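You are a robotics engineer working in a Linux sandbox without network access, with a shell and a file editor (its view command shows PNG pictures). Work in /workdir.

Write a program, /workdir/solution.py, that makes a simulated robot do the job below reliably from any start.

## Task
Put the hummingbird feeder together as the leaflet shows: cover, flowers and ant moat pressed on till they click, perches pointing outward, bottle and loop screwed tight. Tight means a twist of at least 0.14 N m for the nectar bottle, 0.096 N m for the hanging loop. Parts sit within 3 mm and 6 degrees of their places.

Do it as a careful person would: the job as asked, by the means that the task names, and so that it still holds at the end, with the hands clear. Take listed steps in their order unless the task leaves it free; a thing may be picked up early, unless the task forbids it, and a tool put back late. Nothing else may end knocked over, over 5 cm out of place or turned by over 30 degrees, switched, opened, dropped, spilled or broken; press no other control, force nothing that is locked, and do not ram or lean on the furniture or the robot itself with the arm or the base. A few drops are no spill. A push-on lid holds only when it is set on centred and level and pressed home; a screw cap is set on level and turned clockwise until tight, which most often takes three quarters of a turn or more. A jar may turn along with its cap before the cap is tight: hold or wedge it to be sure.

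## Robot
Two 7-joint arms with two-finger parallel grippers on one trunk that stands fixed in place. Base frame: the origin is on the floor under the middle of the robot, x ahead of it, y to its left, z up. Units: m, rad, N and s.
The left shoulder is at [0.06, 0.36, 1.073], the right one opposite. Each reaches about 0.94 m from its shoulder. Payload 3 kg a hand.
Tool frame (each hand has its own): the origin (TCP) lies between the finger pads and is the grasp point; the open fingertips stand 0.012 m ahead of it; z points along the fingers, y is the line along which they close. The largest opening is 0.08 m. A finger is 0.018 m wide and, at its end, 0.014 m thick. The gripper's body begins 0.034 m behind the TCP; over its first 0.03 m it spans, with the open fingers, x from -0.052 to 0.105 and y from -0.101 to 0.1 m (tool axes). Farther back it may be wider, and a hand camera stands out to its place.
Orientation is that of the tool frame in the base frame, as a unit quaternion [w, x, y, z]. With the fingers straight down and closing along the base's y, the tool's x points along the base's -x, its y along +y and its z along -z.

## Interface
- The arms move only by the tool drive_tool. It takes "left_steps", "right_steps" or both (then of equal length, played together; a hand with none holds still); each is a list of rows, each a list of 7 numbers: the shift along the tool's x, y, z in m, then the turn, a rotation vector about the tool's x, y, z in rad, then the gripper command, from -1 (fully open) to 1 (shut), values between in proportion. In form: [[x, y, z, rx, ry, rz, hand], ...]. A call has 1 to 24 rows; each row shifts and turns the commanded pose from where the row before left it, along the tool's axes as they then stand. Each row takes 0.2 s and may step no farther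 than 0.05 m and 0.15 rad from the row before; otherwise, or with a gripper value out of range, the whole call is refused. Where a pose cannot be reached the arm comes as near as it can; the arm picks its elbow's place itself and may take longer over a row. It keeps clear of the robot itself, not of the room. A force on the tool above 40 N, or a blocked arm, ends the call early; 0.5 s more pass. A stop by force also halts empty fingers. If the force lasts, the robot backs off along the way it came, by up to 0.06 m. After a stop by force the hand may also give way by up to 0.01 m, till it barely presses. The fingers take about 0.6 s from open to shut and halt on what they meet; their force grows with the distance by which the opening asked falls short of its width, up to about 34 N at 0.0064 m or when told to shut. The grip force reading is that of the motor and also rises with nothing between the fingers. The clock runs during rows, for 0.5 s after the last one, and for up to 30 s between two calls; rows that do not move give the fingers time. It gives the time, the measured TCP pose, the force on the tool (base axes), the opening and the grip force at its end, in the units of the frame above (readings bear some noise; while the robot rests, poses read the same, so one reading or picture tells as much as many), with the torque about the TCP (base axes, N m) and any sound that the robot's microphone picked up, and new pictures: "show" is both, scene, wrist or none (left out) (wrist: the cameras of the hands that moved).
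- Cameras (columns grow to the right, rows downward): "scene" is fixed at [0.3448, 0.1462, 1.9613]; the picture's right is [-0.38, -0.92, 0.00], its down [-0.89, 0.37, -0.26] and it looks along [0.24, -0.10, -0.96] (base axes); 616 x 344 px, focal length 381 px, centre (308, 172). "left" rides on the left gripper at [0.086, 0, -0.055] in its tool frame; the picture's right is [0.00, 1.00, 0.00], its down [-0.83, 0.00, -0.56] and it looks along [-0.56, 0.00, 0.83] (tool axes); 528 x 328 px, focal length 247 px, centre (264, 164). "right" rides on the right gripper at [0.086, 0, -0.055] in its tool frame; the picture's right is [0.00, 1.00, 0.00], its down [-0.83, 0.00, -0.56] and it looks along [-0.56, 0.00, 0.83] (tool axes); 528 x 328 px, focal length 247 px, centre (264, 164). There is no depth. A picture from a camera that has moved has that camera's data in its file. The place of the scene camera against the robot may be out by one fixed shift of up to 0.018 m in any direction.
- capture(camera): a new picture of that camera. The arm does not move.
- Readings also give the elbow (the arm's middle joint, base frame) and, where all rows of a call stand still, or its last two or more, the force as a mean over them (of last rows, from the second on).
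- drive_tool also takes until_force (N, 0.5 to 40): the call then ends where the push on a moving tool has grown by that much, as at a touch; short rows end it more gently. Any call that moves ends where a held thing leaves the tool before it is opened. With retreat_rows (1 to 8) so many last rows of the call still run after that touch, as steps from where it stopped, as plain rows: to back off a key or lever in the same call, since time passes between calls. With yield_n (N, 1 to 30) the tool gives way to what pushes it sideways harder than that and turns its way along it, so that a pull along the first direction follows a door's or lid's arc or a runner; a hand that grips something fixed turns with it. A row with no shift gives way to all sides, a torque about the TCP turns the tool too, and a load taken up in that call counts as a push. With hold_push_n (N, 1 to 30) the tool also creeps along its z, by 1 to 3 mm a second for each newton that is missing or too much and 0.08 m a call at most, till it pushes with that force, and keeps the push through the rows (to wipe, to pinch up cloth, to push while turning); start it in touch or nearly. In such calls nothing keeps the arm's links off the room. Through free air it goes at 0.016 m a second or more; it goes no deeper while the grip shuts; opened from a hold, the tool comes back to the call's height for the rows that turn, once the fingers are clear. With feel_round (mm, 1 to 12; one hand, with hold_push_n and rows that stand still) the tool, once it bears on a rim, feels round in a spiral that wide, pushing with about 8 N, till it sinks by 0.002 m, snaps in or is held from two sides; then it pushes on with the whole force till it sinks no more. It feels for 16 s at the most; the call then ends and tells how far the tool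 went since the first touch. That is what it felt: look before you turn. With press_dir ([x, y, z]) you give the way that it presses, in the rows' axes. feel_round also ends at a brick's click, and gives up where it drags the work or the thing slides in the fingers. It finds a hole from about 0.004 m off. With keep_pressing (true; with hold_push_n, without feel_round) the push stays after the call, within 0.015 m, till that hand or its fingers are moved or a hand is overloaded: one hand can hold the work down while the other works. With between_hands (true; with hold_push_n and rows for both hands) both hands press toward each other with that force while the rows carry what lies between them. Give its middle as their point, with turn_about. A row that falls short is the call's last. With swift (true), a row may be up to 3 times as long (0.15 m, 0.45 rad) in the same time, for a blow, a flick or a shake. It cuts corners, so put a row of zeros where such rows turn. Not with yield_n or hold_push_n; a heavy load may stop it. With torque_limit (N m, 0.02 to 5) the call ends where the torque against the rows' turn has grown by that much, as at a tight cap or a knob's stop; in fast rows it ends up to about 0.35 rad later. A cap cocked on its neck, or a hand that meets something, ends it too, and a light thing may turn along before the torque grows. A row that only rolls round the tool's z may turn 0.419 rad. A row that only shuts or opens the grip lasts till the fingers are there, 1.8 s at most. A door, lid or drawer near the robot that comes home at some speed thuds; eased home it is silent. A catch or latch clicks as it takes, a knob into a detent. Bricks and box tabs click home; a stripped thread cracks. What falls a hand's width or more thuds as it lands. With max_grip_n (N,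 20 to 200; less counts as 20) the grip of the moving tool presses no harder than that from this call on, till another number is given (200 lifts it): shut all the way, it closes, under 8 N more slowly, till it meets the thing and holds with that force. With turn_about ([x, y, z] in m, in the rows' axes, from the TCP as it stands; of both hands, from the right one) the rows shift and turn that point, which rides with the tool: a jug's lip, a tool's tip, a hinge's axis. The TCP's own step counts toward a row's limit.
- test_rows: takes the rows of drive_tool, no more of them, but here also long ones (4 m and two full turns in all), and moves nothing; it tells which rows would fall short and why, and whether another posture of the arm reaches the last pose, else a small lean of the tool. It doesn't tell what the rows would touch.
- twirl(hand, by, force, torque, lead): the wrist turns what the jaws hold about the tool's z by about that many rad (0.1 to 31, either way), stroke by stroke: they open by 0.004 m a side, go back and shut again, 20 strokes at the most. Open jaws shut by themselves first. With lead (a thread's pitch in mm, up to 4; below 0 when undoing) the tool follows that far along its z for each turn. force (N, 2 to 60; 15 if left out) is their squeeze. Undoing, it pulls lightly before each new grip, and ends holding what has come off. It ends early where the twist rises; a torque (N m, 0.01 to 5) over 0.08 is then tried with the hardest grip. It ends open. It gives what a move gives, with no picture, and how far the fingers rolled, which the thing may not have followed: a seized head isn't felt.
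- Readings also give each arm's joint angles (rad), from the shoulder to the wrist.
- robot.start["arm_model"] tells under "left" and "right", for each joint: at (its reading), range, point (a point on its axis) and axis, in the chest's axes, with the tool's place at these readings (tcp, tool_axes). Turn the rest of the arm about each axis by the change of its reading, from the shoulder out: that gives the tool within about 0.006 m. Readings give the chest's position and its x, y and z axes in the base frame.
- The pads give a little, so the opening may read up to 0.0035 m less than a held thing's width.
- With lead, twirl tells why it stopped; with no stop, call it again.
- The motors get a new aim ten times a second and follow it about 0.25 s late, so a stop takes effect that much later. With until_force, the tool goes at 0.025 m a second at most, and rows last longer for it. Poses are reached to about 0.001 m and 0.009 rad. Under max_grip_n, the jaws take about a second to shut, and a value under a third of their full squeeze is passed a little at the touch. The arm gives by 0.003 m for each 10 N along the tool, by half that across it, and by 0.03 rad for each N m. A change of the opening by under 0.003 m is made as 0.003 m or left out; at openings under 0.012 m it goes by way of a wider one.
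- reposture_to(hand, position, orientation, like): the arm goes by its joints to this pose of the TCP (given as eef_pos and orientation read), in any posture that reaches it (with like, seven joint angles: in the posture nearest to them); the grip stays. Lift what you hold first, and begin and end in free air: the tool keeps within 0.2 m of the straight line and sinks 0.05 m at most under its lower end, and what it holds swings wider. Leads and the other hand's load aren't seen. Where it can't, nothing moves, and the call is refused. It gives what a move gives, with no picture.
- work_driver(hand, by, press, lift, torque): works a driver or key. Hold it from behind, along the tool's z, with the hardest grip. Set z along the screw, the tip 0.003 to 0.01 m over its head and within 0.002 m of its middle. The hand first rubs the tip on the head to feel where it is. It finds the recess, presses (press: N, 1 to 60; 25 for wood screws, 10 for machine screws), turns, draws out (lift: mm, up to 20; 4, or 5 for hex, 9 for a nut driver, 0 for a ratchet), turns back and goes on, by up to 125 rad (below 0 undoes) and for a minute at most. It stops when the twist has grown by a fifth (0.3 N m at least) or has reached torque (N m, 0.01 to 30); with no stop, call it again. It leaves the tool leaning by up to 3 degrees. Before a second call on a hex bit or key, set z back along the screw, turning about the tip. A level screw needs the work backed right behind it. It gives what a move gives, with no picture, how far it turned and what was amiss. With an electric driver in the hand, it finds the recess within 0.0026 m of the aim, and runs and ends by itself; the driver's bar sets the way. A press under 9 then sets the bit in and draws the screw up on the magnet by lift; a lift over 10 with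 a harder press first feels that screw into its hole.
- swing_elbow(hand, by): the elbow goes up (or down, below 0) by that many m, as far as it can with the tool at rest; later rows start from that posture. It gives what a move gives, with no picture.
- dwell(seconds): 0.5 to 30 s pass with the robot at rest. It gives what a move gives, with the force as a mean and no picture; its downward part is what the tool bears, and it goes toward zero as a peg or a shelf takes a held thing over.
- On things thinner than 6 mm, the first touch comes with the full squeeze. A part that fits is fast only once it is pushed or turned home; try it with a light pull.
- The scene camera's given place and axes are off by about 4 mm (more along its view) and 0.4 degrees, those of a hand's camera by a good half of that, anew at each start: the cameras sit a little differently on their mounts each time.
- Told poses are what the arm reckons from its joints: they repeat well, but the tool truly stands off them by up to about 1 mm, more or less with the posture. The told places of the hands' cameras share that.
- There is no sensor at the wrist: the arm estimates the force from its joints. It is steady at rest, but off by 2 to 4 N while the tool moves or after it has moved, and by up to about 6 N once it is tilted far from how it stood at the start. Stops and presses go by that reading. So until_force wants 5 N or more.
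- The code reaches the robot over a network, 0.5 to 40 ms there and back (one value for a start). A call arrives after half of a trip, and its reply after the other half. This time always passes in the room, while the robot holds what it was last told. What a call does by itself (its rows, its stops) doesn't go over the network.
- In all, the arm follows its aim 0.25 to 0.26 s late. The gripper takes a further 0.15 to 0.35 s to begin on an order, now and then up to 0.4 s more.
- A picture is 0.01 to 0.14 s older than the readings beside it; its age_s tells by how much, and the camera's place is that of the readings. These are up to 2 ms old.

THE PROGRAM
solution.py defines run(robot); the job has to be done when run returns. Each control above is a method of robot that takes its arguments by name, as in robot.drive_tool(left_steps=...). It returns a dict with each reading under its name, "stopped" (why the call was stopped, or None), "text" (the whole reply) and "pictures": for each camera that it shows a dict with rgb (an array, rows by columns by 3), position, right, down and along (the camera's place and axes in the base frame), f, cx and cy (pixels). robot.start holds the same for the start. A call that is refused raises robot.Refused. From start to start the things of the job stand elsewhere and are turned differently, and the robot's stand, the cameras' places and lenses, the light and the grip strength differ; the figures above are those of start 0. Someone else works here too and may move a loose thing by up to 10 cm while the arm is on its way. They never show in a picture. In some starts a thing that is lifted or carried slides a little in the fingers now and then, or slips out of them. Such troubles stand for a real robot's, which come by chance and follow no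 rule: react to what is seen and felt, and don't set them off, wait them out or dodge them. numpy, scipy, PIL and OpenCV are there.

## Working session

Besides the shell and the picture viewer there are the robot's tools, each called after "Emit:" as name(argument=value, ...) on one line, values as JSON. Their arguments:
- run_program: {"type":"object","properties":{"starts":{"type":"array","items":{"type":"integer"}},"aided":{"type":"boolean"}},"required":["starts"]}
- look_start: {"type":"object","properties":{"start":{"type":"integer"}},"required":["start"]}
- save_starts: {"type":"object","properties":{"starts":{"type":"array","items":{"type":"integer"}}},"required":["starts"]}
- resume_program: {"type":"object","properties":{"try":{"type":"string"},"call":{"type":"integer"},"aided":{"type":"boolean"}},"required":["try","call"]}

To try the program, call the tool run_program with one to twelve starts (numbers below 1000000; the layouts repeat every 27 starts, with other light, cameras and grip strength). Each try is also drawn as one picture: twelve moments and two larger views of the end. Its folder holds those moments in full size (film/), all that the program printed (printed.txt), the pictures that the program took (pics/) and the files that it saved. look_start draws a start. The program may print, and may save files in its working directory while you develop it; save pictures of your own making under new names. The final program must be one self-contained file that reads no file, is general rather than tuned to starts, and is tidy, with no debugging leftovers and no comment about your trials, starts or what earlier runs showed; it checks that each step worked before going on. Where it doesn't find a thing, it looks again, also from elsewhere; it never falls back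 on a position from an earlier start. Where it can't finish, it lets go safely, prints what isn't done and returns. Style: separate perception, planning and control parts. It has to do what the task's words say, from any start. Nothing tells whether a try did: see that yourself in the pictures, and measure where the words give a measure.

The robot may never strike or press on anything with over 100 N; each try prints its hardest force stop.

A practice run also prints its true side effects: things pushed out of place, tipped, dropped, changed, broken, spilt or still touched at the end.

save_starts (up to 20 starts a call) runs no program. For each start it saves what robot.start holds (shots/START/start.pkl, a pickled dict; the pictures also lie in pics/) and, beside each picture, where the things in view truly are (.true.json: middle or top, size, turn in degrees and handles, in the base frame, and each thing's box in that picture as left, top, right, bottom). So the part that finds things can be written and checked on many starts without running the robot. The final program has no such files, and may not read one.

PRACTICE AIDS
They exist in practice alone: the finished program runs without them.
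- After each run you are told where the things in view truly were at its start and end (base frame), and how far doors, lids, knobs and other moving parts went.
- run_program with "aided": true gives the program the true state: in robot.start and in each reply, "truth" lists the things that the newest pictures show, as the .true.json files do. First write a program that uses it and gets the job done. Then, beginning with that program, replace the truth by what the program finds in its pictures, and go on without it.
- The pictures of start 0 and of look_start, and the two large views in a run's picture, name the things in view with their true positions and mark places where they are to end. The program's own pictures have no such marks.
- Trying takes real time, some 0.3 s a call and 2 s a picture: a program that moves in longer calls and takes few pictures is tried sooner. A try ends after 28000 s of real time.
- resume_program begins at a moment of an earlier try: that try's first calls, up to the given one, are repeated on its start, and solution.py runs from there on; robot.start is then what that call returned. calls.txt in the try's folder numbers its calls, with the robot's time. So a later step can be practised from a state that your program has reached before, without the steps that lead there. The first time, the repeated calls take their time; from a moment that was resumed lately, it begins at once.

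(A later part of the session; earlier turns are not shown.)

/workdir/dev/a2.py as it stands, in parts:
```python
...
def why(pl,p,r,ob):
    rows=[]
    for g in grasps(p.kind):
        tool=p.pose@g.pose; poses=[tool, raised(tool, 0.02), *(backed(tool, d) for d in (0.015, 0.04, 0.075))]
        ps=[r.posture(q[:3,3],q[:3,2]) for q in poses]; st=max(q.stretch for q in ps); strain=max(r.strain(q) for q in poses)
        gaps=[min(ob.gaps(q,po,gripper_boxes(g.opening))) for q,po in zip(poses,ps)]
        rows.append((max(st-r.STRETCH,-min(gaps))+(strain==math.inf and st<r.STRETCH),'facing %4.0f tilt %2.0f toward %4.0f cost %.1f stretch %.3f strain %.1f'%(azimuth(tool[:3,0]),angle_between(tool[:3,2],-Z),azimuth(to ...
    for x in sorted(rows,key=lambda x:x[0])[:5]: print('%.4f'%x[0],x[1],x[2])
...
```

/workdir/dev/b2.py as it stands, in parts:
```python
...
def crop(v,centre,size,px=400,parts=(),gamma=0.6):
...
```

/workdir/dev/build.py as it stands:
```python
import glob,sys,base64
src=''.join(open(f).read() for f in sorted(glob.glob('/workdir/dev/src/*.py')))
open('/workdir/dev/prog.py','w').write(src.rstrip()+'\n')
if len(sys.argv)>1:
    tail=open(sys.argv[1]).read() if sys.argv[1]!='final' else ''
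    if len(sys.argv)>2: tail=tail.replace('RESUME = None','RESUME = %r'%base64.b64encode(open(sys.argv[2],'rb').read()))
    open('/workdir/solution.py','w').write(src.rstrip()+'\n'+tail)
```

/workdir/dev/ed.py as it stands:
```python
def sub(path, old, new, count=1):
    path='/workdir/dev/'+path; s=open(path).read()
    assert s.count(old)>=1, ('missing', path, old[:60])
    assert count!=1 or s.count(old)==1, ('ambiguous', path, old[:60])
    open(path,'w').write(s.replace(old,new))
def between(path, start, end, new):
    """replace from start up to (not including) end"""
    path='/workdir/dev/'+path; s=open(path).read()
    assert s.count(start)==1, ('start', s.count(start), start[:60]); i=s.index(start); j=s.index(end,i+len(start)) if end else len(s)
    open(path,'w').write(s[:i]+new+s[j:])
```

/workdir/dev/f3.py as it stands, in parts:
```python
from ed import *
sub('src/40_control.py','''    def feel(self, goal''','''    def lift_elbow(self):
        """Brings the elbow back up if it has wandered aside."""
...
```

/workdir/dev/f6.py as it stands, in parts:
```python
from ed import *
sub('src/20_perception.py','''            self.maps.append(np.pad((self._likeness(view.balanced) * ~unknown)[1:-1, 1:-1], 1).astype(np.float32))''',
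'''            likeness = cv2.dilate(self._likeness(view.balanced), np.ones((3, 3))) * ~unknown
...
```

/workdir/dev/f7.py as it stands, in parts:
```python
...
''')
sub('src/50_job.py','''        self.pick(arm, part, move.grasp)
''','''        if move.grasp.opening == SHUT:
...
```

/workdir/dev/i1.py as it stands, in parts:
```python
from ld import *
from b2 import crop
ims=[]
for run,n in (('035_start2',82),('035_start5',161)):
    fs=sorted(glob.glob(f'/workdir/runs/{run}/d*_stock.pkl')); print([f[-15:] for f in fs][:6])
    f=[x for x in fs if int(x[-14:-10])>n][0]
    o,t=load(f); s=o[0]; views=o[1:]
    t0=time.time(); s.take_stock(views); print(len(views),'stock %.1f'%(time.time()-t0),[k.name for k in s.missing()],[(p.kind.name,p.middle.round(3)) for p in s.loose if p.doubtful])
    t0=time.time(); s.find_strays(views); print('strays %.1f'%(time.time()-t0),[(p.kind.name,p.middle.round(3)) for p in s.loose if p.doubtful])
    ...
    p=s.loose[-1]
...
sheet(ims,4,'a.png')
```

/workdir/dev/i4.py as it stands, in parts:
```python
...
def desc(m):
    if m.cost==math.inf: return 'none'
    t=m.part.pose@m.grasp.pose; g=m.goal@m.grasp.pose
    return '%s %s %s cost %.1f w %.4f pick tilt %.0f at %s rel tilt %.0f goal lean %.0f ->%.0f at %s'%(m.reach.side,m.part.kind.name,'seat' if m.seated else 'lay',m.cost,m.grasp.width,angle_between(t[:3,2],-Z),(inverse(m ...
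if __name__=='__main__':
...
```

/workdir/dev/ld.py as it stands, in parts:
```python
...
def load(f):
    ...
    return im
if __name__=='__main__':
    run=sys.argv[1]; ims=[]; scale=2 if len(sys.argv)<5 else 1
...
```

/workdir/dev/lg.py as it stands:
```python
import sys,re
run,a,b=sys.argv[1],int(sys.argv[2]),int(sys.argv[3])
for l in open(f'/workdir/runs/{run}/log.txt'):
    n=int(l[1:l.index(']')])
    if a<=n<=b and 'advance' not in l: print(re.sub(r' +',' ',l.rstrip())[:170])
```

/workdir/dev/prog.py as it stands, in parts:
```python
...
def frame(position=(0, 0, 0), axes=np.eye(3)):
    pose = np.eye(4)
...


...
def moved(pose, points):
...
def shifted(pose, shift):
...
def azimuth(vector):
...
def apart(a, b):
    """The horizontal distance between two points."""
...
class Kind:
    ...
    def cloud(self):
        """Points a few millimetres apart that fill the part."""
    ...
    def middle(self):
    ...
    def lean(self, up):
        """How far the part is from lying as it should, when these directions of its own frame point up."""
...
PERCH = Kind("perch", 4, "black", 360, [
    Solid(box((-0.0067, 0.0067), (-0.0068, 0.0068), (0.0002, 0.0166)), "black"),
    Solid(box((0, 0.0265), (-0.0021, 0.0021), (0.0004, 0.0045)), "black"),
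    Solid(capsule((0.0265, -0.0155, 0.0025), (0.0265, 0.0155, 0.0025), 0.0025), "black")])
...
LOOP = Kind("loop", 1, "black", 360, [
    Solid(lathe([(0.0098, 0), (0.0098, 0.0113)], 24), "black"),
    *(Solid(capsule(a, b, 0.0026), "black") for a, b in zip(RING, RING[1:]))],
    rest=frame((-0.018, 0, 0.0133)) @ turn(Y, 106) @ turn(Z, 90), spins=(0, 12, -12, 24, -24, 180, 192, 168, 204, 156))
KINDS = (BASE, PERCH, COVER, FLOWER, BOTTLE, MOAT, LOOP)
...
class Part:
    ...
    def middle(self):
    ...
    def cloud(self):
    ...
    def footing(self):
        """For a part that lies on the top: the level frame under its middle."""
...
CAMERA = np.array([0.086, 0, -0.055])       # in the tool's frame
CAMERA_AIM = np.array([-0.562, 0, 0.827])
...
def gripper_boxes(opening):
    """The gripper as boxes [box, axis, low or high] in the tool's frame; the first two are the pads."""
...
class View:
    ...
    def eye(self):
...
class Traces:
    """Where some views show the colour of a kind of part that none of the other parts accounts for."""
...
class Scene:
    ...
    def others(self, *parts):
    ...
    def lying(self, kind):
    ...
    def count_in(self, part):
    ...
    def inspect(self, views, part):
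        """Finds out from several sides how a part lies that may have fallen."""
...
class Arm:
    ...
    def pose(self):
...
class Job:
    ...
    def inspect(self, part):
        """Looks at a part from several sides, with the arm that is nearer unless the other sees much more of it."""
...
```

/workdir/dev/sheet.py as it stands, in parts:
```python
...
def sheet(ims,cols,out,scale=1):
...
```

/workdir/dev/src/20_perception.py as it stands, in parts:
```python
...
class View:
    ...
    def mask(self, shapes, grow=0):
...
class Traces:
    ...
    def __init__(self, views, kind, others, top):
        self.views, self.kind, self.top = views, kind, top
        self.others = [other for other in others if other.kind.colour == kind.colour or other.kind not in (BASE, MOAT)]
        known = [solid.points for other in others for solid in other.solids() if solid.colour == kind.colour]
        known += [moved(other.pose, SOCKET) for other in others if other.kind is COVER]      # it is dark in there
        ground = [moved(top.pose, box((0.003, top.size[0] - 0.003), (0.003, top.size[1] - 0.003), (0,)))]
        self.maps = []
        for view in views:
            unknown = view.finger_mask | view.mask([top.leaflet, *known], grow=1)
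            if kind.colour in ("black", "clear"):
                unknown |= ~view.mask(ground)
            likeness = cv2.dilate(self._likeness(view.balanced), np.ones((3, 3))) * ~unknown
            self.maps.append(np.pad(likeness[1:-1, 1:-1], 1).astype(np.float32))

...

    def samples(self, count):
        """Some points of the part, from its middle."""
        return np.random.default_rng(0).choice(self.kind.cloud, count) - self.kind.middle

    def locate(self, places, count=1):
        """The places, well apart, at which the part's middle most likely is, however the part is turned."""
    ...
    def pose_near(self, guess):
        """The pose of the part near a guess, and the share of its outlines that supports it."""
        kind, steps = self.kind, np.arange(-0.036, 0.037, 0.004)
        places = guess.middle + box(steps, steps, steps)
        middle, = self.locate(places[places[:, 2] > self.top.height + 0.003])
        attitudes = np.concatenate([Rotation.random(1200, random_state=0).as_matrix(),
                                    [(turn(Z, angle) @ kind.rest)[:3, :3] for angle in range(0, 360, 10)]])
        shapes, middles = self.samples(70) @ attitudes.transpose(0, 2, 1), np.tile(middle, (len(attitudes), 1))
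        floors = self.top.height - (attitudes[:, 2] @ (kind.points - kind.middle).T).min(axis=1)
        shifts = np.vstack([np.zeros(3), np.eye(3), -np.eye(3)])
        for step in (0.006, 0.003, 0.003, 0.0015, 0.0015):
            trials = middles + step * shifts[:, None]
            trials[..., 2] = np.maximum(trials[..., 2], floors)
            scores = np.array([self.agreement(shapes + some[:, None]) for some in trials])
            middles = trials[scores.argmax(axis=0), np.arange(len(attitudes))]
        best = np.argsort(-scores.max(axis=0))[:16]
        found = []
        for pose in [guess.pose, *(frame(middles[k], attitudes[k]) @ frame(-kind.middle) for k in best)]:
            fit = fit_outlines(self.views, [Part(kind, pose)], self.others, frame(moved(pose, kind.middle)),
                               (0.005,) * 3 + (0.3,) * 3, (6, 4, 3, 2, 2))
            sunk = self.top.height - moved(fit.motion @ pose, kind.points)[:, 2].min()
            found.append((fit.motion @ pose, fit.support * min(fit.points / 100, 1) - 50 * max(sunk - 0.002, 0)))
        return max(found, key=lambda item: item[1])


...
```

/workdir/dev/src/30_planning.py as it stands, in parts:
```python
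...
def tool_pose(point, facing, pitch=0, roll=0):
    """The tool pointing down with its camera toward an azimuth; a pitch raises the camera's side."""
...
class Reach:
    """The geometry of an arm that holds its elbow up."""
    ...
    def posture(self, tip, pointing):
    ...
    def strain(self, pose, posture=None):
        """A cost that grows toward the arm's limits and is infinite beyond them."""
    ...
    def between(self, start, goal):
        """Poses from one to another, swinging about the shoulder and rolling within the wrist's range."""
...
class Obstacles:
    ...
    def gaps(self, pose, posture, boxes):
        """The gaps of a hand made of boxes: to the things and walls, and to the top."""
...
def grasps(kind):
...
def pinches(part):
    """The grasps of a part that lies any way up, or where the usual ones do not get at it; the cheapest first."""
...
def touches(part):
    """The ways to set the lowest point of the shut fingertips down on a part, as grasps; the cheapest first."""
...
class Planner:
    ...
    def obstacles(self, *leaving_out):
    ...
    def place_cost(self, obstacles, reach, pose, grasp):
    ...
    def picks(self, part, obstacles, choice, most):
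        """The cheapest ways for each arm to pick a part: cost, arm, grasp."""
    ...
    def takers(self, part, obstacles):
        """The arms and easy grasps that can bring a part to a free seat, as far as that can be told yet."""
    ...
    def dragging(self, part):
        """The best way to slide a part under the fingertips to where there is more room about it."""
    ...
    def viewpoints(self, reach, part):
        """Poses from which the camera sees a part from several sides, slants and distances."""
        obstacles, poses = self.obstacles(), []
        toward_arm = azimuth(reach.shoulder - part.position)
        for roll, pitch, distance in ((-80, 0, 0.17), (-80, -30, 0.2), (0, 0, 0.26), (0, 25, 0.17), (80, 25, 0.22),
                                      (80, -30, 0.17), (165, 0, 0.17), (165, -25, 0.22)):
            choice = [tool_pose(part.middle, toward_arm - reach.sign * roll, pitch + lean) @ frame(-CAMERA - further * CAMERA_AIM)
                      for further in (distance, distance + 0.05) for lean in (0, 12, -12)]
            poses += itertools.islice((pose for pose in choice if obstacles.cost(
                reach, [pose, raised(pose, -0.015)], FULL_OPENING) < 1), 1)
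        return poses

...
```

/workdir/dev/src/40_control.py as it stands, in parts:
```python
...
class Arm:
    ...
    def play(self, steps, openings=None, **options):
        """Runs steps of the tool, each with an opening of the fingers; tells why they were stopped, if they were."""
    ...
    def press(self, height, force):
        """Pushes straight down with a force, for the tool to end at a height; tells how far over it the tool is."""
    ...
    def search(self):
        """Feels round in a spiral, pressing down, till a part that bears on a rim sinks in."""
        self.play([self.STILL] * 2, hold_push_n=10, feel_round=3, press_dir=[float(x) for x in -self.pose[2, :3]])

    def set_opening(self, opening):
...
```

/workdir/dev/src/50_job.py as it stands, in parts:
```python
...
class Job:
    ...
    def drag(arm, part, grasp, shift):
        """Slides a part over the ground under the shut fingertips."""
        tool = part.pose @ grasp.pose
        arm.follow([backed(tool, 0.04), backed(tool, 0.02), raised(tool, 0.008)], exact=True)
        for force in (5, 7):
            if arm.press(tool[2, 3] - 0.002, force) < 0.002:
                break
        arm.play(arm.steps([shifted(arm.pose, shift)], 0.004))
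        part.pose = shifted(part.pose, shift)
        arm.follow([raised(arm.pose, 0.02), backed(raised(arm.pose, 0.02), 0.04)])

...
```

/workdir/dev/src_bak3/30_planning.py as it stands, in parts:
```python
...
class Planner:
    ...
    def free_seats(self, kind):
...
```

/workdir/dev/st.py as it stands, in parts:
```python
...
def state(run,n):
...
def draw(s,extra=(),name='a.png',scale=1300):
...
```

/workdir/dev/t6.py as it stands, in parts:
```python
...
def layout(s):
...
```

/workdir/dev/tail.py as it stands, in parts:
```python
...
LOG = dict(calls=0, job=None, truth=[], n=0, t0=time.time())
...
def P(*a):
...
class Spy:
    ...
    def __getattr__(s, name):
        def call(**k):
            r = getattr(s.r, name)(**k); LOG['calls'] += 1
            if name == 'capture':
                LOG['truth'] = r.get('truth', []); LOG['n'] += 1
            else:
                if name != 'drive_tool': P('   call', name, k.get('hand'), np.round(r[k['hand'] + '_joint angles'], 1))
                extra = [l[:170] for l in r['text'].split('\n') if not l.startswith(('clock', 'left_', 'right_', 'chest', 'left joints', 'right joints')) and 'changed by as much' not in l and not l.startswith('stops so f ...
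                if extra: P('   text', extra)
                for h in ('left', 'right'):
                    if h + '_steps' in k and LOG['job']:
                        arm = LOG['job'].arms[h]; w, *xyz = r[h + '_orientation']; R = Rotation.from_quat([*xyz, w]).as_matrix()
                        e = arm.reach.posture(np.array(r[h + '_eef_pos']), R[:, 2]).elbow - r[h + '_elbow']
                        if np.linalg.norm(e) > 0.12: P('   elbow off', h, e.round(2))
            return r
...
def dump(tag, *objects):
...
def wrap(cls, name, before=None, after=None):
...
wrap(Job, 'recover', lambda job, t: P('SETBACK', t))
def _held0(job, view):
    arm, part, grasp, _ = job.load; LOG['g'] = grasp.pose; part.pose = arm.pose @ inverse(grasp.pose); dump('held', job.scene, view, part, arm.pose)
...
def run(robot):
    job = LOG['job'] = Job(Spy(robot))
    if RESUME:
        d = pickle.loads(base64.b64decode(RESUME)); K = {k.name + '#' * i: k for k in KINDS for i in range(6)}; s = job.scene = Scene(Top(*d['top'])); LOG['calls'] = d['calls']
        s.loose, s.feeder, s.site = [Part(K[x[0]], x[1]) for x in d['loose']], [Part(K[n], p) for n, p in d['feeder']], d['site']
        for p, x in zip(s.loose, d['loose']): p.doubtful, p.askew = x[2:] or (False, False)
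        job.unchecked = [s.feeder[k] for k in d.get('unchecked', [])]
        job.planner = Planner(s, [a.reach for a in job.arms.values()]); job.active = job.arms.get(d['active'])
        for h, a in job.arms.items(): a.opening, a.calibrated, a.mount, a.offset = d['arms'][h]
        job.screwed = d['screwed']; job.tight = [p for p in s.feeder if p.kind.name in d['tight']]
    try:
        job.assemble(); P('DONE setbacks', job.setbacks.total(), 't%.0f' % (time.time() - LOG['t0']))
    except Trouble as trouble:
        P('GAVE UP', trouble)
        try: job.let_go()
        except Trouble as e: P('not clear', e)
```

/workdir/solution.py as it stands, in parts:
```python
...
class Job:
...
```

```bash
cd /workdir/dev; cat > f9.py <<'EOF'
from ed import *
between('src/30_planning.py','''        for _ in range(3):      # to the middle of the plateau''','''        if len(crests) < 5''','''        level = cloud[np.abs(cloud[:, 2] - point[2]) < 0.002]
        for _ in range(3):      # to the middle of the plateau that the point is on
            plateau = level[np.linalg.norm((level - point)[:, :2], axis=1) < 0.0101]
            point = np.append(plateau[:, :2].mean(axis=0), plateau[:, 2].max())
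''')
EOF
python f9.py; python build.py;  OMP_NUM_THREADS=1 python i4.py; cat > i6.py <<'EOF'
from t6 import *
from a2 import why
from st import draw
st,sc=layout(17); R=[Reach(st,h) for h in ('left','right')]; pl=Planner(sc,R); sc.site=np.array([0.72,-0.39,0.885])
for kind in KINDS[:-1]:
    for p in sc.lying(kind): p.pose=sc.free_seats(kind)[0]; sc.count_in(p)
p=sc.lying(LOOP)[0]; ob=pl.obstacles(p); print(p.middle,azimuth(p.footing[:3,0]),len(grasps(LOOP)),[ (round(g.cost,1),(g.pose[:3,3]*1e3).round(1),g.pose[:3,2].round(2)) for g in grasps(LOOP) if g.fits])
print(len(pl.takers(p,ob)),len(pl.picks(p,ob,grasps(LOOP),6)))
why(pl,p,R[1],ob)
g=[g for g in grasps(LOOP) if g.fits][0]
for goal in sc.free_seats(LOOP):
    t=goal@g.pose; po=R[1].posture(t[:3,3],t[:3,2]); print(round(azimuth(t[:3,2])),'%.2f'%R[1].strain(t),np.round(ob.gaps(t,po,gripper_boxes(g.opening)),4),'%.2f'%pl.place_cost(ob,R[1],goal,g))
print(pl.dragging(p).cost)
EOF
OMP_NUM_THREADS=1 python i6.py
```

```text
viewpoints [1, 8]
196 pinches 0.2
right perch lay cost 1.0 w 0.0000 pick tilt 10 at [ 0.0201 -0.0041  0.0184] rel tilt 10 goal lean 1 ->1 at [ 0.683 -0.25   0.888] 4.8
viewpoints [1, 7]
108 pinches 0.2
right perch lay cost 4.9 w 0.0138 pick tilt 20 at [-0.0043 -0.      0.0055] rel tilt 62 goal lean 67 ->1 at [ 0.669 -0.391  0.914] 0.7
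035_start10 right perch lay cost 2.2 w 0.0000 pick tilt 46 at [ 0.0244 -0.0017  0.0197] rel tilt 46 goal lean 0 ->0 at [ 0.821 -0.131  0.886] 3.7
035_start14 left loop lay cost 2.5 w 0.0000 pick tilt 54 at [ 0.0042  0.0232 -0.0006] rel tilt 54 goal lean 0 ->3 at [0.656 0.249 0.897] 4.1
[ 0.93794971 -0.1814618   0.89416996] -74.0 114 [(0.0, array([0. , 4.7, 6.2]), array([-0.  , -1.  , -0.07]))]
1 0
0.0258 facing  -46 tilt 54 toward  -46 cost 3.6 stretch 0.738 strain inf [-6. -6. -6. -6. -6.]
0.0314 facing  -46 tilt 46 toward  -46 cost 3.4 stretch 0.743 strain inf [-6. -6. -6. -6. -6.]
0.0387 facing  -46 tilt 38 toward  -46 cost 3.1 stretch 0.751 strain inf [-6. -6. -6. -6. -6.]
0.0482 facing  -46 tilt 30 toward  -46 cost 2.9 stretch 0.760 strain inf [-6. -6. -6. -6. -6.]
0.0484 facing   78 tilt 46 toward   78 cost 3.4 stretch 0.760 strain inf [-26.5 -26.  -35.3 -44.3 -37.4]
-88 0.00 [0.0005 0.1307] 1.29
-74 0.05 [0.0004 0.1307] 1.36
-59 0.30 [0.0004 0.1307] 1.61
-44 0.62 [0.0005 0.1307] 1.93
-29 inf [0.0004 0.1307] inf
-14 inf [0.0004 0.1307] inf
1 inf [0.0005 0.1307] inf
16 inf [0.0004 0.1307] inf
31 0.79 [0.0004 0.1307] 2.10
46 0.44 [0.0005 0.1307] 1.73
62 0.16 [0.0004 0.1307] 1.47
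76 0.00 [0.0004 0.1307] 1.31
92 0.00 [0.0005 0.1307] 1.30
106 0.30 [0.0004 0.1307] inf
122 inf [0.0004 0.1307] inf
136 inf [0.0005 0.1307] inf
151 inf [0.0004 0.1307] inf
166 inf [0.0004 0.1307] inf
-179 inf [0.0002 0.1307] inf
-164 inf [0.0004 0.1307] inf
-148 inf [0.0004 0.1307] inf
-134 inf [0.0004 0.1307] inf
-119 inf [0.0004 0.1307] inf
-104 0.00 [0.0004 0.1307] 1.48
inf
```

```bash
cd /workdir/dev; grep -n "LOOP: \[Hold" -A6 src_bak3/30_planning.py; grep -n "^LOOP\|^LOOP.variants\|rolled" -A3 src_bak3/10_parts.py; grep "MOVE\|DONE\|GAVE" ../runs/034_start17/log.txt | tail -5; cat > i7.py <<'EOF'
from st import *
from a2 import why
s,pl=state('035_start17',324); p=s.lying(LOOP)[0]; print(p.middle,azimuth(p.footing[:3,0]),s.top.leaflet.round(3),s.top.pose[:3,3],s.top.size,pl.reaches[1].shoulder)
ob=pl.obstacles(p); why(pl,p,pl.reaches[1],ob); print(len(pl.picks(p,ob,grasps(LOOP),6)),len(pl.picks(p,ob,pinches(p),6)),len(pl.picks(p,ob,touches(p),6)))
draw(s,scale=900)
EOF
OMP_NUM_THREADS=1 python i7.py
```

```text
217:    LOOP: [Hold((0.0062, 0, 0.0064), (0,), 0.0276, 0.0014, (0,), (-20,), corner=0.003),
218-           Hold((0.0062, 0, 0.0064), (180,), 0.0276, 0.0014, corner=0.003),
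219-           Hold((-0.0125, 0, 0.013), (0, 14, 28, 152, 166, 180, 194, 208, 332, 346), 0.025, 0.007, cost=2, corner=0.005),
220-           Hold((-0.0005, 0, 0.0038), (90, 270), 0.04, 0.001, cost=2.5, corner=0.006)],
221-    TIPPED_FLOWER: [Hold((0.005, 0, 0.012), (0, 180), 0.0258, 0.002),
222-                    Hold(0.011 * Z, (90, 270), 0.017, 0.002, cost=1)],
223-    UPTURNED_FLOWER: [Hold(0.009 * Z, range(0, 360, 24), 0.0176, 0.004, corner=0.005)]}
73:LOOP = Kind("loop", 1, "black", 360, [
74-    Solid(lathe([(0.0098, 0), (0.0098, 0.0113)], 24), "black"),
75-    *(Solid(capsule(a, b, 0.0026), "black") for a, b in zip(RING, RING[1:]))],
76-    rest=frame((-0.018, 0, 0.0133)) @ turn(Y, 106) @ turn(Z, 90))
[ 0.9414103  -0.18226113  0.89516996] 65.0 [[ 0.824  0.306  0.886]
 [ 0.823 -0.122  0.886]
 [ 0.978 -0.123  1.156]
 [ 0.979  0.305  1.156]] [ 0.62108508 -0.56914112  0.886     ] [0.414 0.897] [ 0.06   -0.3601  1.0731]
-0.0015 facing   51 tilt 54 toward   51 cost 3.6 stretch 0.708 strain 0.8 [ 1.5 20.6 10.3 25.  30. ]
0.0015 facing   51 tilt 46 toward   51 cost 3.4 stretch 0.713 strain inf [ 6.5 14.2 16.9 30.  30. ]
0.0102 facing   51 tilt 38 toward   51 cost 3.1 stretch 0.722 strain inf [ 3.5  8.7 14.3 30.  30. ]
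0.0122 facing   37 tilt 30 toward   37 cost 2.9 stretch 0.724 strain inf [-6.  -6.  -6.   4.8 30. ]
0.0191 facing -143 tilt 27 toward   37 cost 2.8 stretch 0.731 strain inf [-6.  -6.  -6.   2.  28.2]
1 0 6grep: ../runs/034_start17/log.txt: No such file or directory
```

```bash
cd /workdir/dev; cat > f10.py <<'EOF'
from ed import *
sub('tail.py',"job.screwed = d['screwed'];","LOG['stop'] = d.get('stop'); LOG['drop'] = d.get('drop'); job.screwed = d['screwed'];")
sub('tail.py',"def _held0(","""_undone = Job.undone
Job.undone = lambda job: [] if LOG.get('stop') and len(job.scene.feeder) >= LOG['stop'] else _undone(job)
def _held0(""")
EOF
python f10.py; cat > rs.py <<'EOF'
"""usage: rs.py RUN STATE key=value... builds solution.py to resume with a changed state"""
import sys,pickle,os
d=pickle.load(open(f'/workdir/runs/{sys.argv[1]}/s{int(sys.argv[2]):04d}.pkl','rb'))
for kv in sys.argv[3:]:
    k,v=kv.split('=',1); d[k]=eval(v)
pickle.dump(d,open('/workdir/dev/resume.pkl','wb')); os.system('cd /workdir/dev; python build.py tail.py resume.pkl'); print('active',d['active'],'feeder',len(d['feeder']))
EOF
python lg.py 035_start2 30 66; ls ../runs/035_start2/s*.pkl; python rs.py 035_start2 33 active='"right"' calls=64 stop=3
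```

```text
[33] measure base err [ 1.7 1.9 -1.1] yaw -0.4 tilt 0/0 0.68/354
[33] calib right True [-1.8 0.5 2.4] [-6.5 0.8 -1.1] top 0.8852 0.90/2699
[33] MOVE right perch lay cost 0.0 [ 0.659 -0.12 ] -> [ 0.728 -0.395] pitch 0 t164
[35] measure perch err [-0.1 0.1 -0.7] yaw 0.2 tilt 0/0 0.98/176
[43] text ['stopped in row 9 (right hand): the held thing left the tool; the commanded pose is now the measured one']
[43] ! carry_out the right arm was stopped: stopped in row 9 (right hand): the held thing left the tool; the commanded pose is now the measured one
[64] ! take_stock not in sight: perch 0.73/142 0.74/151 0.77/70
../runs/035_start2/s0033.pkl
active right feeder 0
```

Emit:
resume_program(try="035_start2", call=64, aided=true)

```text
start 2: the program ran to its end; ended at 510 s after 254 calls; force stops 0; side effects: none; picture: runs/037_start2/film.png
truly, at the start (base frame, m): feeder base middle [0.678, -0.264, 0.898], turned 173.0 degrees; feeder perch middle [0.662, -0.122, 0.893], turned -172.0 degrees; feeder perch middle [0.59, 0.217, 0.893], turned -69.0 degrees; feeder perch middle [0.61, 0.391, 0.893], turned -110.0 degrees; feeder perch middle [0.675, 0.173, 0.893], turned -57.0 degrees; feeder cover middle [0.665, 0.025, 0.898], turned -64.0 degrees; feeder flower middle [0.723, 0.366, 0.892], turned 63.0 degrees; feeder flower middle [0.742, -0.099, 0.892], turned 135.0 degrees; feeder flower middle [0.718, 0.266, 0.892], turned 50.0 degrees; feeder flower middle [0.654, 0.317, 0.892], turned 1.0 degrees; nectar bottle middle [0.842, -0.334, 0.913], turned -104.0 degrees; ant moat middle [0.942, -0.218, 0.902], turned 96.0 degrees; hanging loop middle [0.809, -0.161, 0.893], turned -164.0 degrees; feeder leaflet middle [0.873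, 0.199, 1.018], turned -90.0 degrees; ribbon drawer middle [0.708, 0.203, 0.754], slid to 0.0 (shut 0.0, open 0.28); gift tag drawer middle [0.708, -0.243, 0.754], slid to 0.0 (shut 0.0, open 0.28)
truly, at the end (base frame, m): feeder base middle [0.655, -0.095, 0.898], turned -3.0 degrees; feeder perch middle [0.727, -0.395, 0.893], turned -90.0 degrees; feeder perch middle [0.571, -0.09, 0.899], turned 176.0 degrees; feeder perch middle [0.66, -0.011, 0.899], turned 88.0 degrees; feeder perch middle [0.691, 0.176, 0.893], turned 0.0 degrees; feeder cover middle [0.637, 0.101, 0.898], turned -89.0 degrees; feeder flower middle [0.723, 0.366, 0.892], turned 63.0 degrees; feeder flower middle [0.637, -0.395, 0.892], turned 172.0 degrees; feeder flower middle [0.718, 0.266, 0.892], turned 50.0 degrees; feeder flower middle [0.654, 0.317, 0.892], turned 1.0 degrees; nectar bottle middle [0.842, -0.334, 0.913], turned -104.0 degrees; ant moat middle [0.942, -0.218, 0.902], turned 96.0 degrees; hanging loop middle [0.809, -0.161, 0.893], turned -164.0 degrees
truly, parts that move: ribbon drawer slides from 0 (shut) to 280 (open) mm: 0 at the start, 0 to 0 on the way, 0 at the end; gift tag drawer slides from 0 (shut) to 280 (open) mm: 0 at the start, 0 to 0 on the way, 0 at the end; streamer drawer slides from 0 (shut) to 280 (open) mm: 0 at the start, 0 to 0 on the way, 0 at the end; balloon drawer slides from 0 (shut) to 280 (open) mm: 0 at the start, 0 to 0 on the way, 0 at the end
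Setback: the perch is not where it was. Looking again.
[318] DONE setbacks 1 t629
```

```bash
cd /workdir/dev; python lg.py 037_start2 0 400 | grep -v "press\|feeder base\|call swing" | cut -c1-150 | head -50; grep -c swing ../runs/037_start2/log.txt
```

```text
[64] MOVE right perch lay cost 0.0 [ 0.659 -0.12 ] -> [ 0.728 -0.395] pitch 0 t92
[66] ! measure the perch is not where it was 0.00/173
[66] ! carry_out the perch is not where it was
[66] SETBACK the perch is not where it was
[80] text ['right hand out of reach, approached as far as the arm can: row 1']
[88] stock top 0.884 bas[ 0.68 -0.26] per[0.67 0.17] per[0.59 0.21] per[0.61 0.39] cov[0.66 0.02] flo[ 0.74 -0.1 ] flo[0.72 0.26] flo[0.65 0.31] flo[0
[90] text ['left hand out of reach, approached as far as the arm can: row 1']
[101] text ['right hand out of reach, approached as far as the arm can: row 1']
[109] stock top 0.884 bas[ 0.68 -0.26] per[0.67 0.17] per[0.59 0.21] per[0.61 0.39] cov[0.66 0.02] flo[ 0.74 -0.1 ] flo[0.65 0.31] flo[0.72 0.26] flo[
[109] strays per[ 0.71 -0.253 0.894]
[117] inspect perch 4 askew True fitted False [ 0.71 -0.253 0.894] lean 0 err [ 0.7 -0.6 -0.6] yaw -0.6 tilt 0/0 0.58/511 0.83/524 0.61/520
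[117] MOVE right perch lay cost 1.0 [ 0.71 -0.253] -> [ 0.682 -0.25 ] pitch 10 t214
[119] measure perch err [ 0.5 -0.8 -0.7] yaw -0.8 tilt 1/0 0.81/158
[134] inspect perch 4 askew True fitted False [ 0.704 -0.254 0.893] lean 0 err [ 0.5 -0.7 -1.2] yaw -0.6 tilt 0/0 0.87/534 0.61/523 0.61/521
[134] MOVE right perch lay cost 0.9 [ 0.704 -0.254] -> [ 0.677 -0.251] pitch 10 t254
[136] measure perch err [ 0.6 -0.5 -1.2] yaw -1.0 tilt 1/0 0.83/161
[152] inspect perch 4 askew True fitted False [ 0.701 -0.255 0.894] lean 0 err [ 0.9 -1. -0.9] yaw -0.5 tilt 0/0 0.61/528 0.61/527 0.88/536
[152] MOVE right perch lay cost 1.8 [ 0.701 -0.255] -> [ 0.728 -0.384] pitch 0 t298
[154] measure perch err [ 0.8 -0.9 -0.8] yaw -0.5 tilt 1/0 0.96/157
[172] text ['right hand out of reach, approached as far as the arm can: row 1']
[178] inspect perch 4 askew False fitted False [ 0.727 -0.396 0.89 ] lean 0 err [ 0.6 -1.1 -0.7] yaw -0.3 tilt 0/0 0.54/540 0.34/496 0.94/520
[178] MOVE right flower lay cost 0.0 [ 0.743 -0.098] -> [ 0.638 -0.395] pitch 0 t349
[181] measure flower err [ 1.6 -0.3 -0.8] yaw 0.3 tilt 0/0 1.00/93
[197] measure flower err [ 1.2 -0.6 -0.8] yaw -0.1 tilt 0/0 0.96/101
[197] MOVE left perch lay cost 0.3 [0.673 0.167] -> [0.68 0.175] pitch 0 t383
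[199] text ['left hand out of reach, approached as far as the arm can: row 1']
[213] text ['left hand out of reach, approached as far as the arm can: row 1']
[215] measure cover err [ 3.1 -4.2 0. ] yaw -0.2 tilt 0/0 1.00/251
[215] calib left True [ 3.4 -1.1 2.9] [-4.6 5.7 1.8] top 0.8832 0.92/1619
[215] MOVE left perch lay cost 0.3 [0.673 0.167] -> [0.68 0.175] pitch 0 t410
[217] measure perch err [-0.6 -2.1 -0.7] yaw -0.2 tilt 0/0 0.99/147
[233] measure perch err [-0.4 -1.4 -0.7] yaw -0.3 tilt 0/0 0.90/163
[233] MOVE left cover lay cost 0.0 [0.668 0.021] -> [0.636 0.1 ] pitch 0 t441
[235] measure cover err [-0.4 -1.4 0. ] yaw -0.9 tilt 0/0 1.00/300
[251] measure cover err [-0.8 -1. 0. ] yaw -0.1 tilt 0/0 1.00/237
[251] MOVE right base seat cost 0.0 [ 0.677 -0.264] -> [ 0.652 -0.09 ] pitch 0 t471
[254] measure base err [ 0.2 0.3 -1.1] yaw -0.4 tilt 0/0 0.82/349
[270] confirm err [ 1.3 -0.4 -1.1] yaw 0.2 tilt 0/0 rel 0.0 0.97/341
[270] MOVE left perch seat cost 0.6 [0.608 0.386] -> [ 0.658 -0.02 ] pitch 0 t508
[271] elbow off right [-0.02 0.21 0.06]
[273] measure perch err [-0.6 -1.3 -0.7] yaw -0.2 tilt 0/0 0.98/175
[282] held [-0.8 -0.6 -1. ] [-0. 0.1 0.3] w 0.0136 err [-0.6 0. 0.6] yaw -0.5 tilt 1/1 0.96/203
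[283] elbow off left [-0.06 -0.1 0.04]
[284] elbow off left [-0.06 -0.1 0.04]
[285] elbow off left [-0.06 -0.1 0.04]
[286] elbow off left [-0.06 -0.1 0.04]
[287] elbow off left [-0.06 -0.1 0.04]
[288] elbow off left [-0.06 -0.1 0.04]
[289] text ['the left tool went since the first touch: [0.0008, 0.0015, -0.012]', 'stopped in row 2 (left hand): it sank and bears again, or is held f
[289] elbow off left [-0.06 -0.1 0.04]
7
```

```bash
cd /workdir/dev; cat > f11.py <<'EOF'
from ed import *
between('src/50_job.py','''        for force in (5, 7):''','''        part.pose = shifted(part.pose, shift)''','''        if arm.press(tool[2, 3], 6) > 0.003:
            arm.press(tool[2, 3], 6)
        arm.slide(shift)
''')
sub('src/40_control.py','''        self.play([self.STILL] * 2, hold_push_n=10, feel_round=3, press_dir=[float(x) for x in -self.pose[2, :3]])
''','''        self.play([self.STILL] * 2, hold_push_n=10, feel_round=3, press_dir=(-self.pose[2, :3]).tolist())

    def slide(self, shift):
        """Moves sideways, pressing down."""
        steps = [self.STILL] * 3 + self.steps([shifted(self.pose, shift)], 0.004)
        self.play(steps, hold_push_n=8, press_dir=(-self.pose[2, :3]).tolist())
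''')
sub('tail.py',"def _held0(","""wrap(Arm, 'slide', lambda arm, s: P('  slide from', arm.pose[:3, 3].round(4)), lambda r, arm, s: P('  slid to', arm.pose[:3, 3].round(4), arm.reading[arm.side + '_wrist_force']))
def _held0(""")
sub('tail.py',"if extra: P(","if extra and name == 'drive_tool': P(")
EOF
python f11.py; python rs.py 035_start10 374 stop=5
```

```text
active right feeder 4
```

Emit:
resume_program(try="035_start10", call=374, aided=true)

```text
start 10: the program ran to its end; ended at 651 s after 84 calls; force stops 0; side effects: none; picture: runs/038_start10/film.png
truly, at the start (base frame, m): feeder base middle [0.83, -0.27, 0.898], turned 141.0 degrees; feeder perch middle [0.858, -0.087, 0.893], turned -57.0 degrees; feeder perch middle [0.724, 0.197, 0.893], turned -54.0 degrees; feeder perch middle [0.771, -0.112, 0.893], turned -25.0 degrees; feeder perch middle [0.598, 0.129, 0.893], turned -106.0 degrees; feeder cover middle [0.625, -0.045, 0.898], turned 112.0 degrees; feeder flower middle [0.659, 0.175, 0.892], turned 180.0 degrees; feeder flower middle [0.71, 0.259, 0.892], turned -1.0 degrees; feeder flower middle [0.704, 0.317, 0.892], turned 162.0 degrees; feeder flower middle [0.714, 0.37, 0.892], turned -164.0 degrees; nectar bottle middle [0.642, -0.42, 0.913], turned -73.0 degrees; ant moat middle [0.851, -0.446, 0.902], turned 151.0 degrees; hanging loop middle [0.672, -0.213, 0.893], turned 174.0 degrees; feeder leaflet middle [0.868, 0.164, 1.018], turned -90.0 degrees; ribbon drawer middle [0.708, 0.153, 0.754], slid to 0.0 (shut 0.0, open 0.28)
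truly, at the end (base frame, m): feeder base middle [0.651, -0.092, 0.898], turned 176.0 degrees; feeder perch middle [0.645, -0.177, 0.899], turned -94.0 degrees; feeder perch middle [0.657, -0.008, 0.899], turned 86.0 degrees; feeder perch middle [0.735, -0.098, 0.899], turned -4.0 degrees; feeder perch middle [0.567, -0.086, 0.899], turned 176.0 degrees; feeder cover middle [0.754, -0.414, 0.898], turned 90.0 degrees; feeder flower middle [0.659, 0.175, 0.892], turned 180.0 degrees; feeder flower middle [0.71, 0.259, 0.892], turned -1.0 degrees; feeder flower middle [0.704, 0.317, 0.892], turned 162.0 degrees; feeder flower middle [0.714, 0.37, 0.892], turned -164.0 degrees; nectar bottle middle [0.642, -0.42, 0.913], turned -73.0 degrees; ant moat middle [0.851, -0.446, 0.902], turned 151.0 degrees; hanging loop middle [0.702, -0.243, 0.893], turned -33.0 degrees
truly, parts that move: ribbon drawer slides from 0 (shut) to 280 (open) mm: 0 at the start, 0 to 0 on the way, 0 at the end; gift tag drawer slides from 0 (shut) to 280 (open) mm: 0 at the start, 0 to 0 on the way, 0 at the end; streamer drawer slides from 0 (shut) to 280 (open) mm: 0 at the start, 0 to 0 on the way, 0 at the end; balloon drawer slides from 0 (shut) to 280 (open) mm: 0 at the start, 0 to 0 on the way, 0 at the end; napkin drawer slides from 0 (shut) to 280 (open) mm: 0 at the start, 0 to 0 on the way, 0 at the end
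Setback: the perch is not where it was. Looking again.
[458] DONE setbacks 1 t733
```

```bash
cd /workdir/dev; python lg.py 038_start10 0 900 | grep -v "feeder base\|call swing\|elbow" | cut -c1-150 | head -50
```

```text
[374] MOVE right perch lay cost 2.2 [ 0.858 -0.087] -> [ 0.821 -0.131] pitch 46 t556
[376] measure perch err [0.6 0.4 1.3] yaw -0.6 tilt 0/0 0.79/158
[376] MOVE right perch lay cost 2.2 [ 0.858 -0.086] -> [ 0.823 -0.129] pitch 46 t567
[378] measure perch err [0.3 0.5 1.3] yaw -0.5 tilt 0/0 0.79/157
[383] press 6 1.0 False
[383] slide from [ 0.8637 -0.0986 0.9067]
[384] slid to [ 0.8348 -0.1503 0.9063] [0.6, 4.1, 7.6]
[391] inspect perch 2 askew True fitted False [ 0.816 -0.128 0.917] lean 47 err [-17.2 -1. 24.8] yaw 63.5 tilt 47/0 0.29/190 0.25/232 0.22/197
[391] MOVE right perch lay cost 2.9 [ 0.816 -0.128] -> [ 0.815 -0.23 ] pitch 30 t597
[393] ! measure the perch is not where it was 0.15/107
[393] ! carry_out the perch is not where it was
[393] SETBACK the perch is not where it was
[416] stock top 0.886 per[ 0.83 -0.13] cov[ 0.75 -0.41] flo[0.66 0.17] flo[0.7 0.32] flo[0.71 0.26] flo[0.71 0.37] bot[ 0.65 -0.42] moa[ 0.85 -0.44] l
[418] inspect perch 1 askew False fitted False [ 0.832 -0.125 0.892] lean 0 err [-2.2 0.1 1.3] yaw 2.0 tilt 0/0
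[418] MOVE right perch lay cost 1.0 [ 0.832 -0.125] -> [ 0.785 -0.278] pitch 17 t643
[420] measure perch err [-0.6 1.2 1.3] yaw 0.3 tilt 0/0 0.98/163
[435] measure perch err [ 0.5 -0.5 1.3] yaw 0.3 tilt 0/0 0.84/183
[435] MOVE right perch seat cost 0.6 [ 0.778 -0.273] -> [ 0.646 -0.166] pitch 0 t679
[438] measure perch err [ 0.6 -0.1 1.3] yaw -0.0 tilt 0/0 0.99/173
[447] held [ 1.1 -0.3 0.2] [-0. -0.4 0.2] w 0.0138 err [0.1 0.7 0.5] yaw 0.2 tilt 1/0 0.93/196
[452] press 6 -0.4 False
[453] press 9 -0.4 False
[457] confirm err [-1. 0.9 1.3] yaw 0.3 tilt 0/0 rel 0.5 0.84/170
[458] DONE setbacks 1 t733
```

```bash
cd /workdir/dev; cat > i8.py <<'EOF'
from ld import *
from b2 import crop
def show(f,size=0.07):
    o,t=load(f); s,p,*vs=o; T=Traces(vs,p.kind,s.others(p),s.top); c=p.middle.copy(); print('guess',c.round(3),[v.eye.round(2) for v in vs])
    t0=time.time(); s.inspect(vs,p); print(p.kind.name,p.askew,p.middle.round(3),'lean %.0f'%p.kind.lean(p.pose[2,:3]),'%.1fs'%(time.time()-t0),[(x['centre'],x['yaw'],x['tilt']) for x in t if p.kind.name in x['name'] and apart(x['centre'],c)<0.08])
    ims=[crop(v,c,size,300,[p]) for v in vs]
    for v,m in zip(vs,T.maps):
        v.rgb=np.repeat((127+127*m)[...,None],3,2).astype(np.uint8); ims.append(crop(v,c,size,300,[p],gamma=1))
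    return ims
if __name__=='__main__':
    ims=[]
    for a in sys.argv[1:]:
        run,n=a.split(':'); ims+=show(f'/workdir/runs/{run}/d{int(n):04d}_inspect.pkl')
    sheet(ims,4,'a.png')
EOF
OMP_NUM_THREADS=1 python i8.py 038_start10:391
```

```text
guess [ 0.828 -0.138  0.892] [array([ 0.69, -0.18,  1.11]), array([ 0.85, -0.29,  0.97])]
perch True [ 0.816 -0.128  0.917] lean 47 0.8s [([0.835, -0.126, 0.893], -57.0, 0)]
```

View /workdir/dev/a.png

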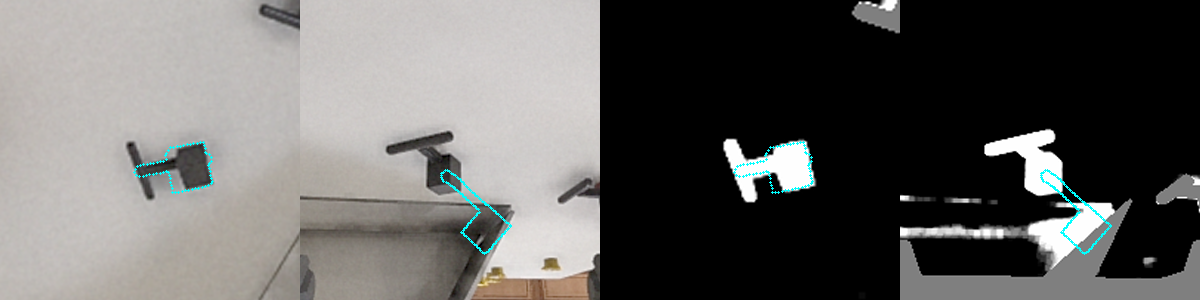

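```bash
cd /workdir/dev; cat > f12.py <<'EOF'
from ed import *
sub('src/20_perception.py','''        ground = [moved(top.pose''','''        known.append(np.vstack([top.leaflet, top.leaflet * (X + Y) + top.height * Z]))      # and so it is under there
        self.supports = KDTree(np.vstack([top.leaflet_cloud, *(other.cloud for other in others)]))
        ground = [moved(top.pose''')
sub('src/20_perception.py','view.mask([top.leaflet, *known], grow=1)','view.mask(known, grow=1)')
sub('src/20_perception.py','''    def samples(self, count):''','''    def clearance(self, points):
        """How far points are over the top, or from another thing if that is nearer."""
        return np.minimum(points[:, 2] - self.top.height, self.supports.query(points)[0])

    def samples(self, count):''')
sub('src/20_perception.py','''        middle, = self.locate(places[places[:, 2] > self.top.height + 0.003])
''','''        clearance = self.clearance(places)
        middle, = self.locate(places[(clearance > 0.002) & (clearance < 0.5 * kind.radius + 0.005)])
''')
sub('src/20_perception.py','''            sunk = self.top.height - moved(fit.motion @ pose, kind.points)[:, 2].min()
            found.append((fit.motion @ pose, fit.support * min(fit.points / 100, 1) - 50 * max(sunk - 0.002, 0)))
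''','''            adrift = abs(self.clearance(moved(fit.motion @ pose, kind.cloud)).min())
            found.append((fit.motion @ pose, fit.support * min(fit.points / 100, 1) - 50 * max(adrift - 0.003, 0)))
''')
between('src/30_planning.py','''            choice = [tool_pose(part.middle, toward_arm''','''            poses += itertools''','''            choice = (tool_pose(part.middle, toward_arm - reach.sign * roll + aside, pitch + lean)
                      @ frame(-CAMERA - (distance + further) * CAMERA_AIM) for aside, further, lean in itertools.product(
                          (0, 25, -25), (0, 0.05, 0.1), (0, 12, -12, 24)))
''')
EOF
python f12.py; python build.py; OMP_NUM_THREADS=1 python i8.py 038_start10:391 037_start2:117 037_start2:134 037_start2:178;  OMP_NUM_THREADS=1 python i1.py; cat > i9.py <<'EOF'
from st import *
s,pl=state('038_start10',391) if 0 else state('035_start10',374); p=s.lying(PERCH)[0]
for r in pl.reaches: t0=time.time(); print(len(pl.viewpoints(r,p)),time.time()-t0)
s,pl=state('035_start17',324); p=s.lying(LOOP)[0]
for r in pl.reaches: print([len(pl.viewpoints(r,p)) for p in s.loose+s.feeder[5:6]])
EOF
OMP_NUM_THREADS=1 python i9.py
```

```text
guess [ 0.828 -0.138  0.892] [array([ 0.69, -0.18,  1.11]), array([ 0.85, -0.29,  0.97])]
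perch False [ 0.834 -0.125  0.892] lean 0 0.9s [([0.835, -0.126, 0.893], -57.0, 0)]
guess [ 0.71  -0.253  0.894] [array([ 0.68, -0.17,  1.03]), array([ 0.57, -0.28,  1.11]), array([ 0.71, -0.29,  1.11]), array([ 0.8 , -0.26,  1.03])]
perch True [ 0.71  -0.253  0.894] lean 0 1.7s [([0.709, -0.253, 0.897], -97.0, 0)]
guess [ 0.68  -0.261  0.894] [array([ 0.65, -0.17,  1.03]), array([ 0.54, -0.29,  1.11]), array([ 0.68, -0.3 ,  1.11]), array([ 0.77, -0.27,  1.03])]
perch True [ 0.704 -0.254  0.893] lean 0 1.7s [([0.704, -0.254, 0.897], -97.0, 0)]
guess [ 0.728 -0.395  0.89 ] [array([ 0.72, -0.3 ,  1.03]), array([ 0.58, -0.39,  1.1 ]), array([ 0.72, -0.43,  1.1 ]), array([ 0.82, -0.42,  1.03])]
perch False [ 0.727 -0.396  0.89 ] lean 0 1.7s [([0.727, -0.395, 0.893], -90.0, 0)]
['d0017_stock.pkl', 'd0064_stock.pkl', 'd0082_stock.pkl', 'd0102_stock.pkl', 'd0120_stock.pkl', 'd0140_stock.pkl']
8 stock 5.9 ['perch'] []
strays 6.4 [('perch', array([ 0.71 , -0.253,  0.894]))]
[([0.709, -0.253, 0.897], -97.0, 0), ([0.59, 0.217, 0.893], -69.0, 0), ([0.61, 0.391, 0.893], -110.0, 0), ([0.675, 0.173, 0.893], -57.0, 0)]
1.3 0.909452246268798
True [ 0.71   -0.2528  0.8935] -97.79951682187593 0.629364962316295
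['d0017_stock.pkl', 'd0061_stock.pkl', 'd0092_stock.pkl', 'd0143_stock.pkl', 'd0161_stock.pkl', 'd0182_stock.pkl']
8 stock 7.4 ['perch'] []
strays 4.2 [('perch', array([ 0.732, -0.188,  0.902]))]
[([0.731, -0.188, 0.895], 148.0, 151), ([0.659, 0.242, 0.893], -93.0, 0), ([0.751, 0.211, 0.893], -78.0, 0), ([0.757, 0.332, 0.893], 158.0, 0)]
1.4 0.6410080968573644
True [ 0.732  -0.1881  0.9017] 143.88775347507834 147.41623403207413
2 0.20265769958496094
4 0.06827569007873535
[8, 8, 0, 0, 0, 0]
[2, 1, 6, 8, 3, 8]
```

```bash
cd /workdir/dev; grep "MOVE\|DONE" ../runs/035_start0/log.txt | tail -8; python y1.py 035_start0 | tail -5;  python y1.py 035_start1 | tail -5; python y1.py 035_start4 | tail -5
```

```text
[239] MOVE left flower seat cost 1.0 [0.71  0.402] -> [ 0.699 -0.08 ] pitch 10 t567
[261] MOVE right flower seat cost 1.1 [ 0.822 -0.098] -> [ 0.607 -0.078] pitch 10 t616
[284] MOVE right bottle seat cost 1.9 [ 0.899 -0.27 ] -> [ 0.654 -0.08 ] pitch 18 t671
[287] MOVE right bottle seat cost 1.9 [ 0.899 -0.27 ] -> [ 0.654 -0.08 ] pitch 18 t681
[378] MOVE right moat seat cost 0.6 [ 0.875 -0.396] -> [ 0.657 -0.079] pitch 10 t917
[400] MOVE right loop seat cost 0.0 [ 0.717 -0.362] -> [ 0.658 -0.081] pitch 20 t971
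[402] MOVE right loop seat cost 0.4 [ 0.721 -0.363] -> [ 0.658 -0.081] pitch 20 t975
[524] DONE setbacks 0 t1326
   0150_feeder base -4.0 {0: 1, 1: 2, 2: 0}
   0172_feeder base -4.0 {0: 1, 1: 2, 3: 1, 2: 0}
   0218_feeder base -4.0 {0: 0, 1: 0, 3: 1, 2: 0}
   0360_feeder base -4.0 {0: 0, 1: -2, 3: 0, 2: 0}
   0459_feeder base -16.0 {0: 1, 1: 0, 3: 0, 2: 0}
   0159_feeder base 86.0 {2: 0, 1: 0}
   0180_feeder base 86.0 {2: 0, 1: 0, 0: -1}
   0233_feeder base 86.0 {3: 0, 2: 0, 1: 0, 0: -1}
   0279_feeder base 86.0 {3: -2, 2: 0, 1: 4, 0: 0}
   0415_feeder base 84.0 {3: 0, 2: 1, 1: 2, 0: 0}
   0123_feeder base -178.0 {3: 0, 2: 0}
   0144_feeder base -178.0 {0: 0, 3: 0, 2: -1}
   0184_feeder base -178.0 {0: 0, 1: 1, 3: 0, 2: -1}
   0356_feeder base 177.0 {0: 0, 1: 1, 3: 0, 2: 1}
   0562_feeder base 164.0 {0: 1, 1: 3, 3: 0, 2: 1}
```

```bash
cd /workdir/dev; python rs.py 035_start0 261
```

```text
active left feeder 9
```

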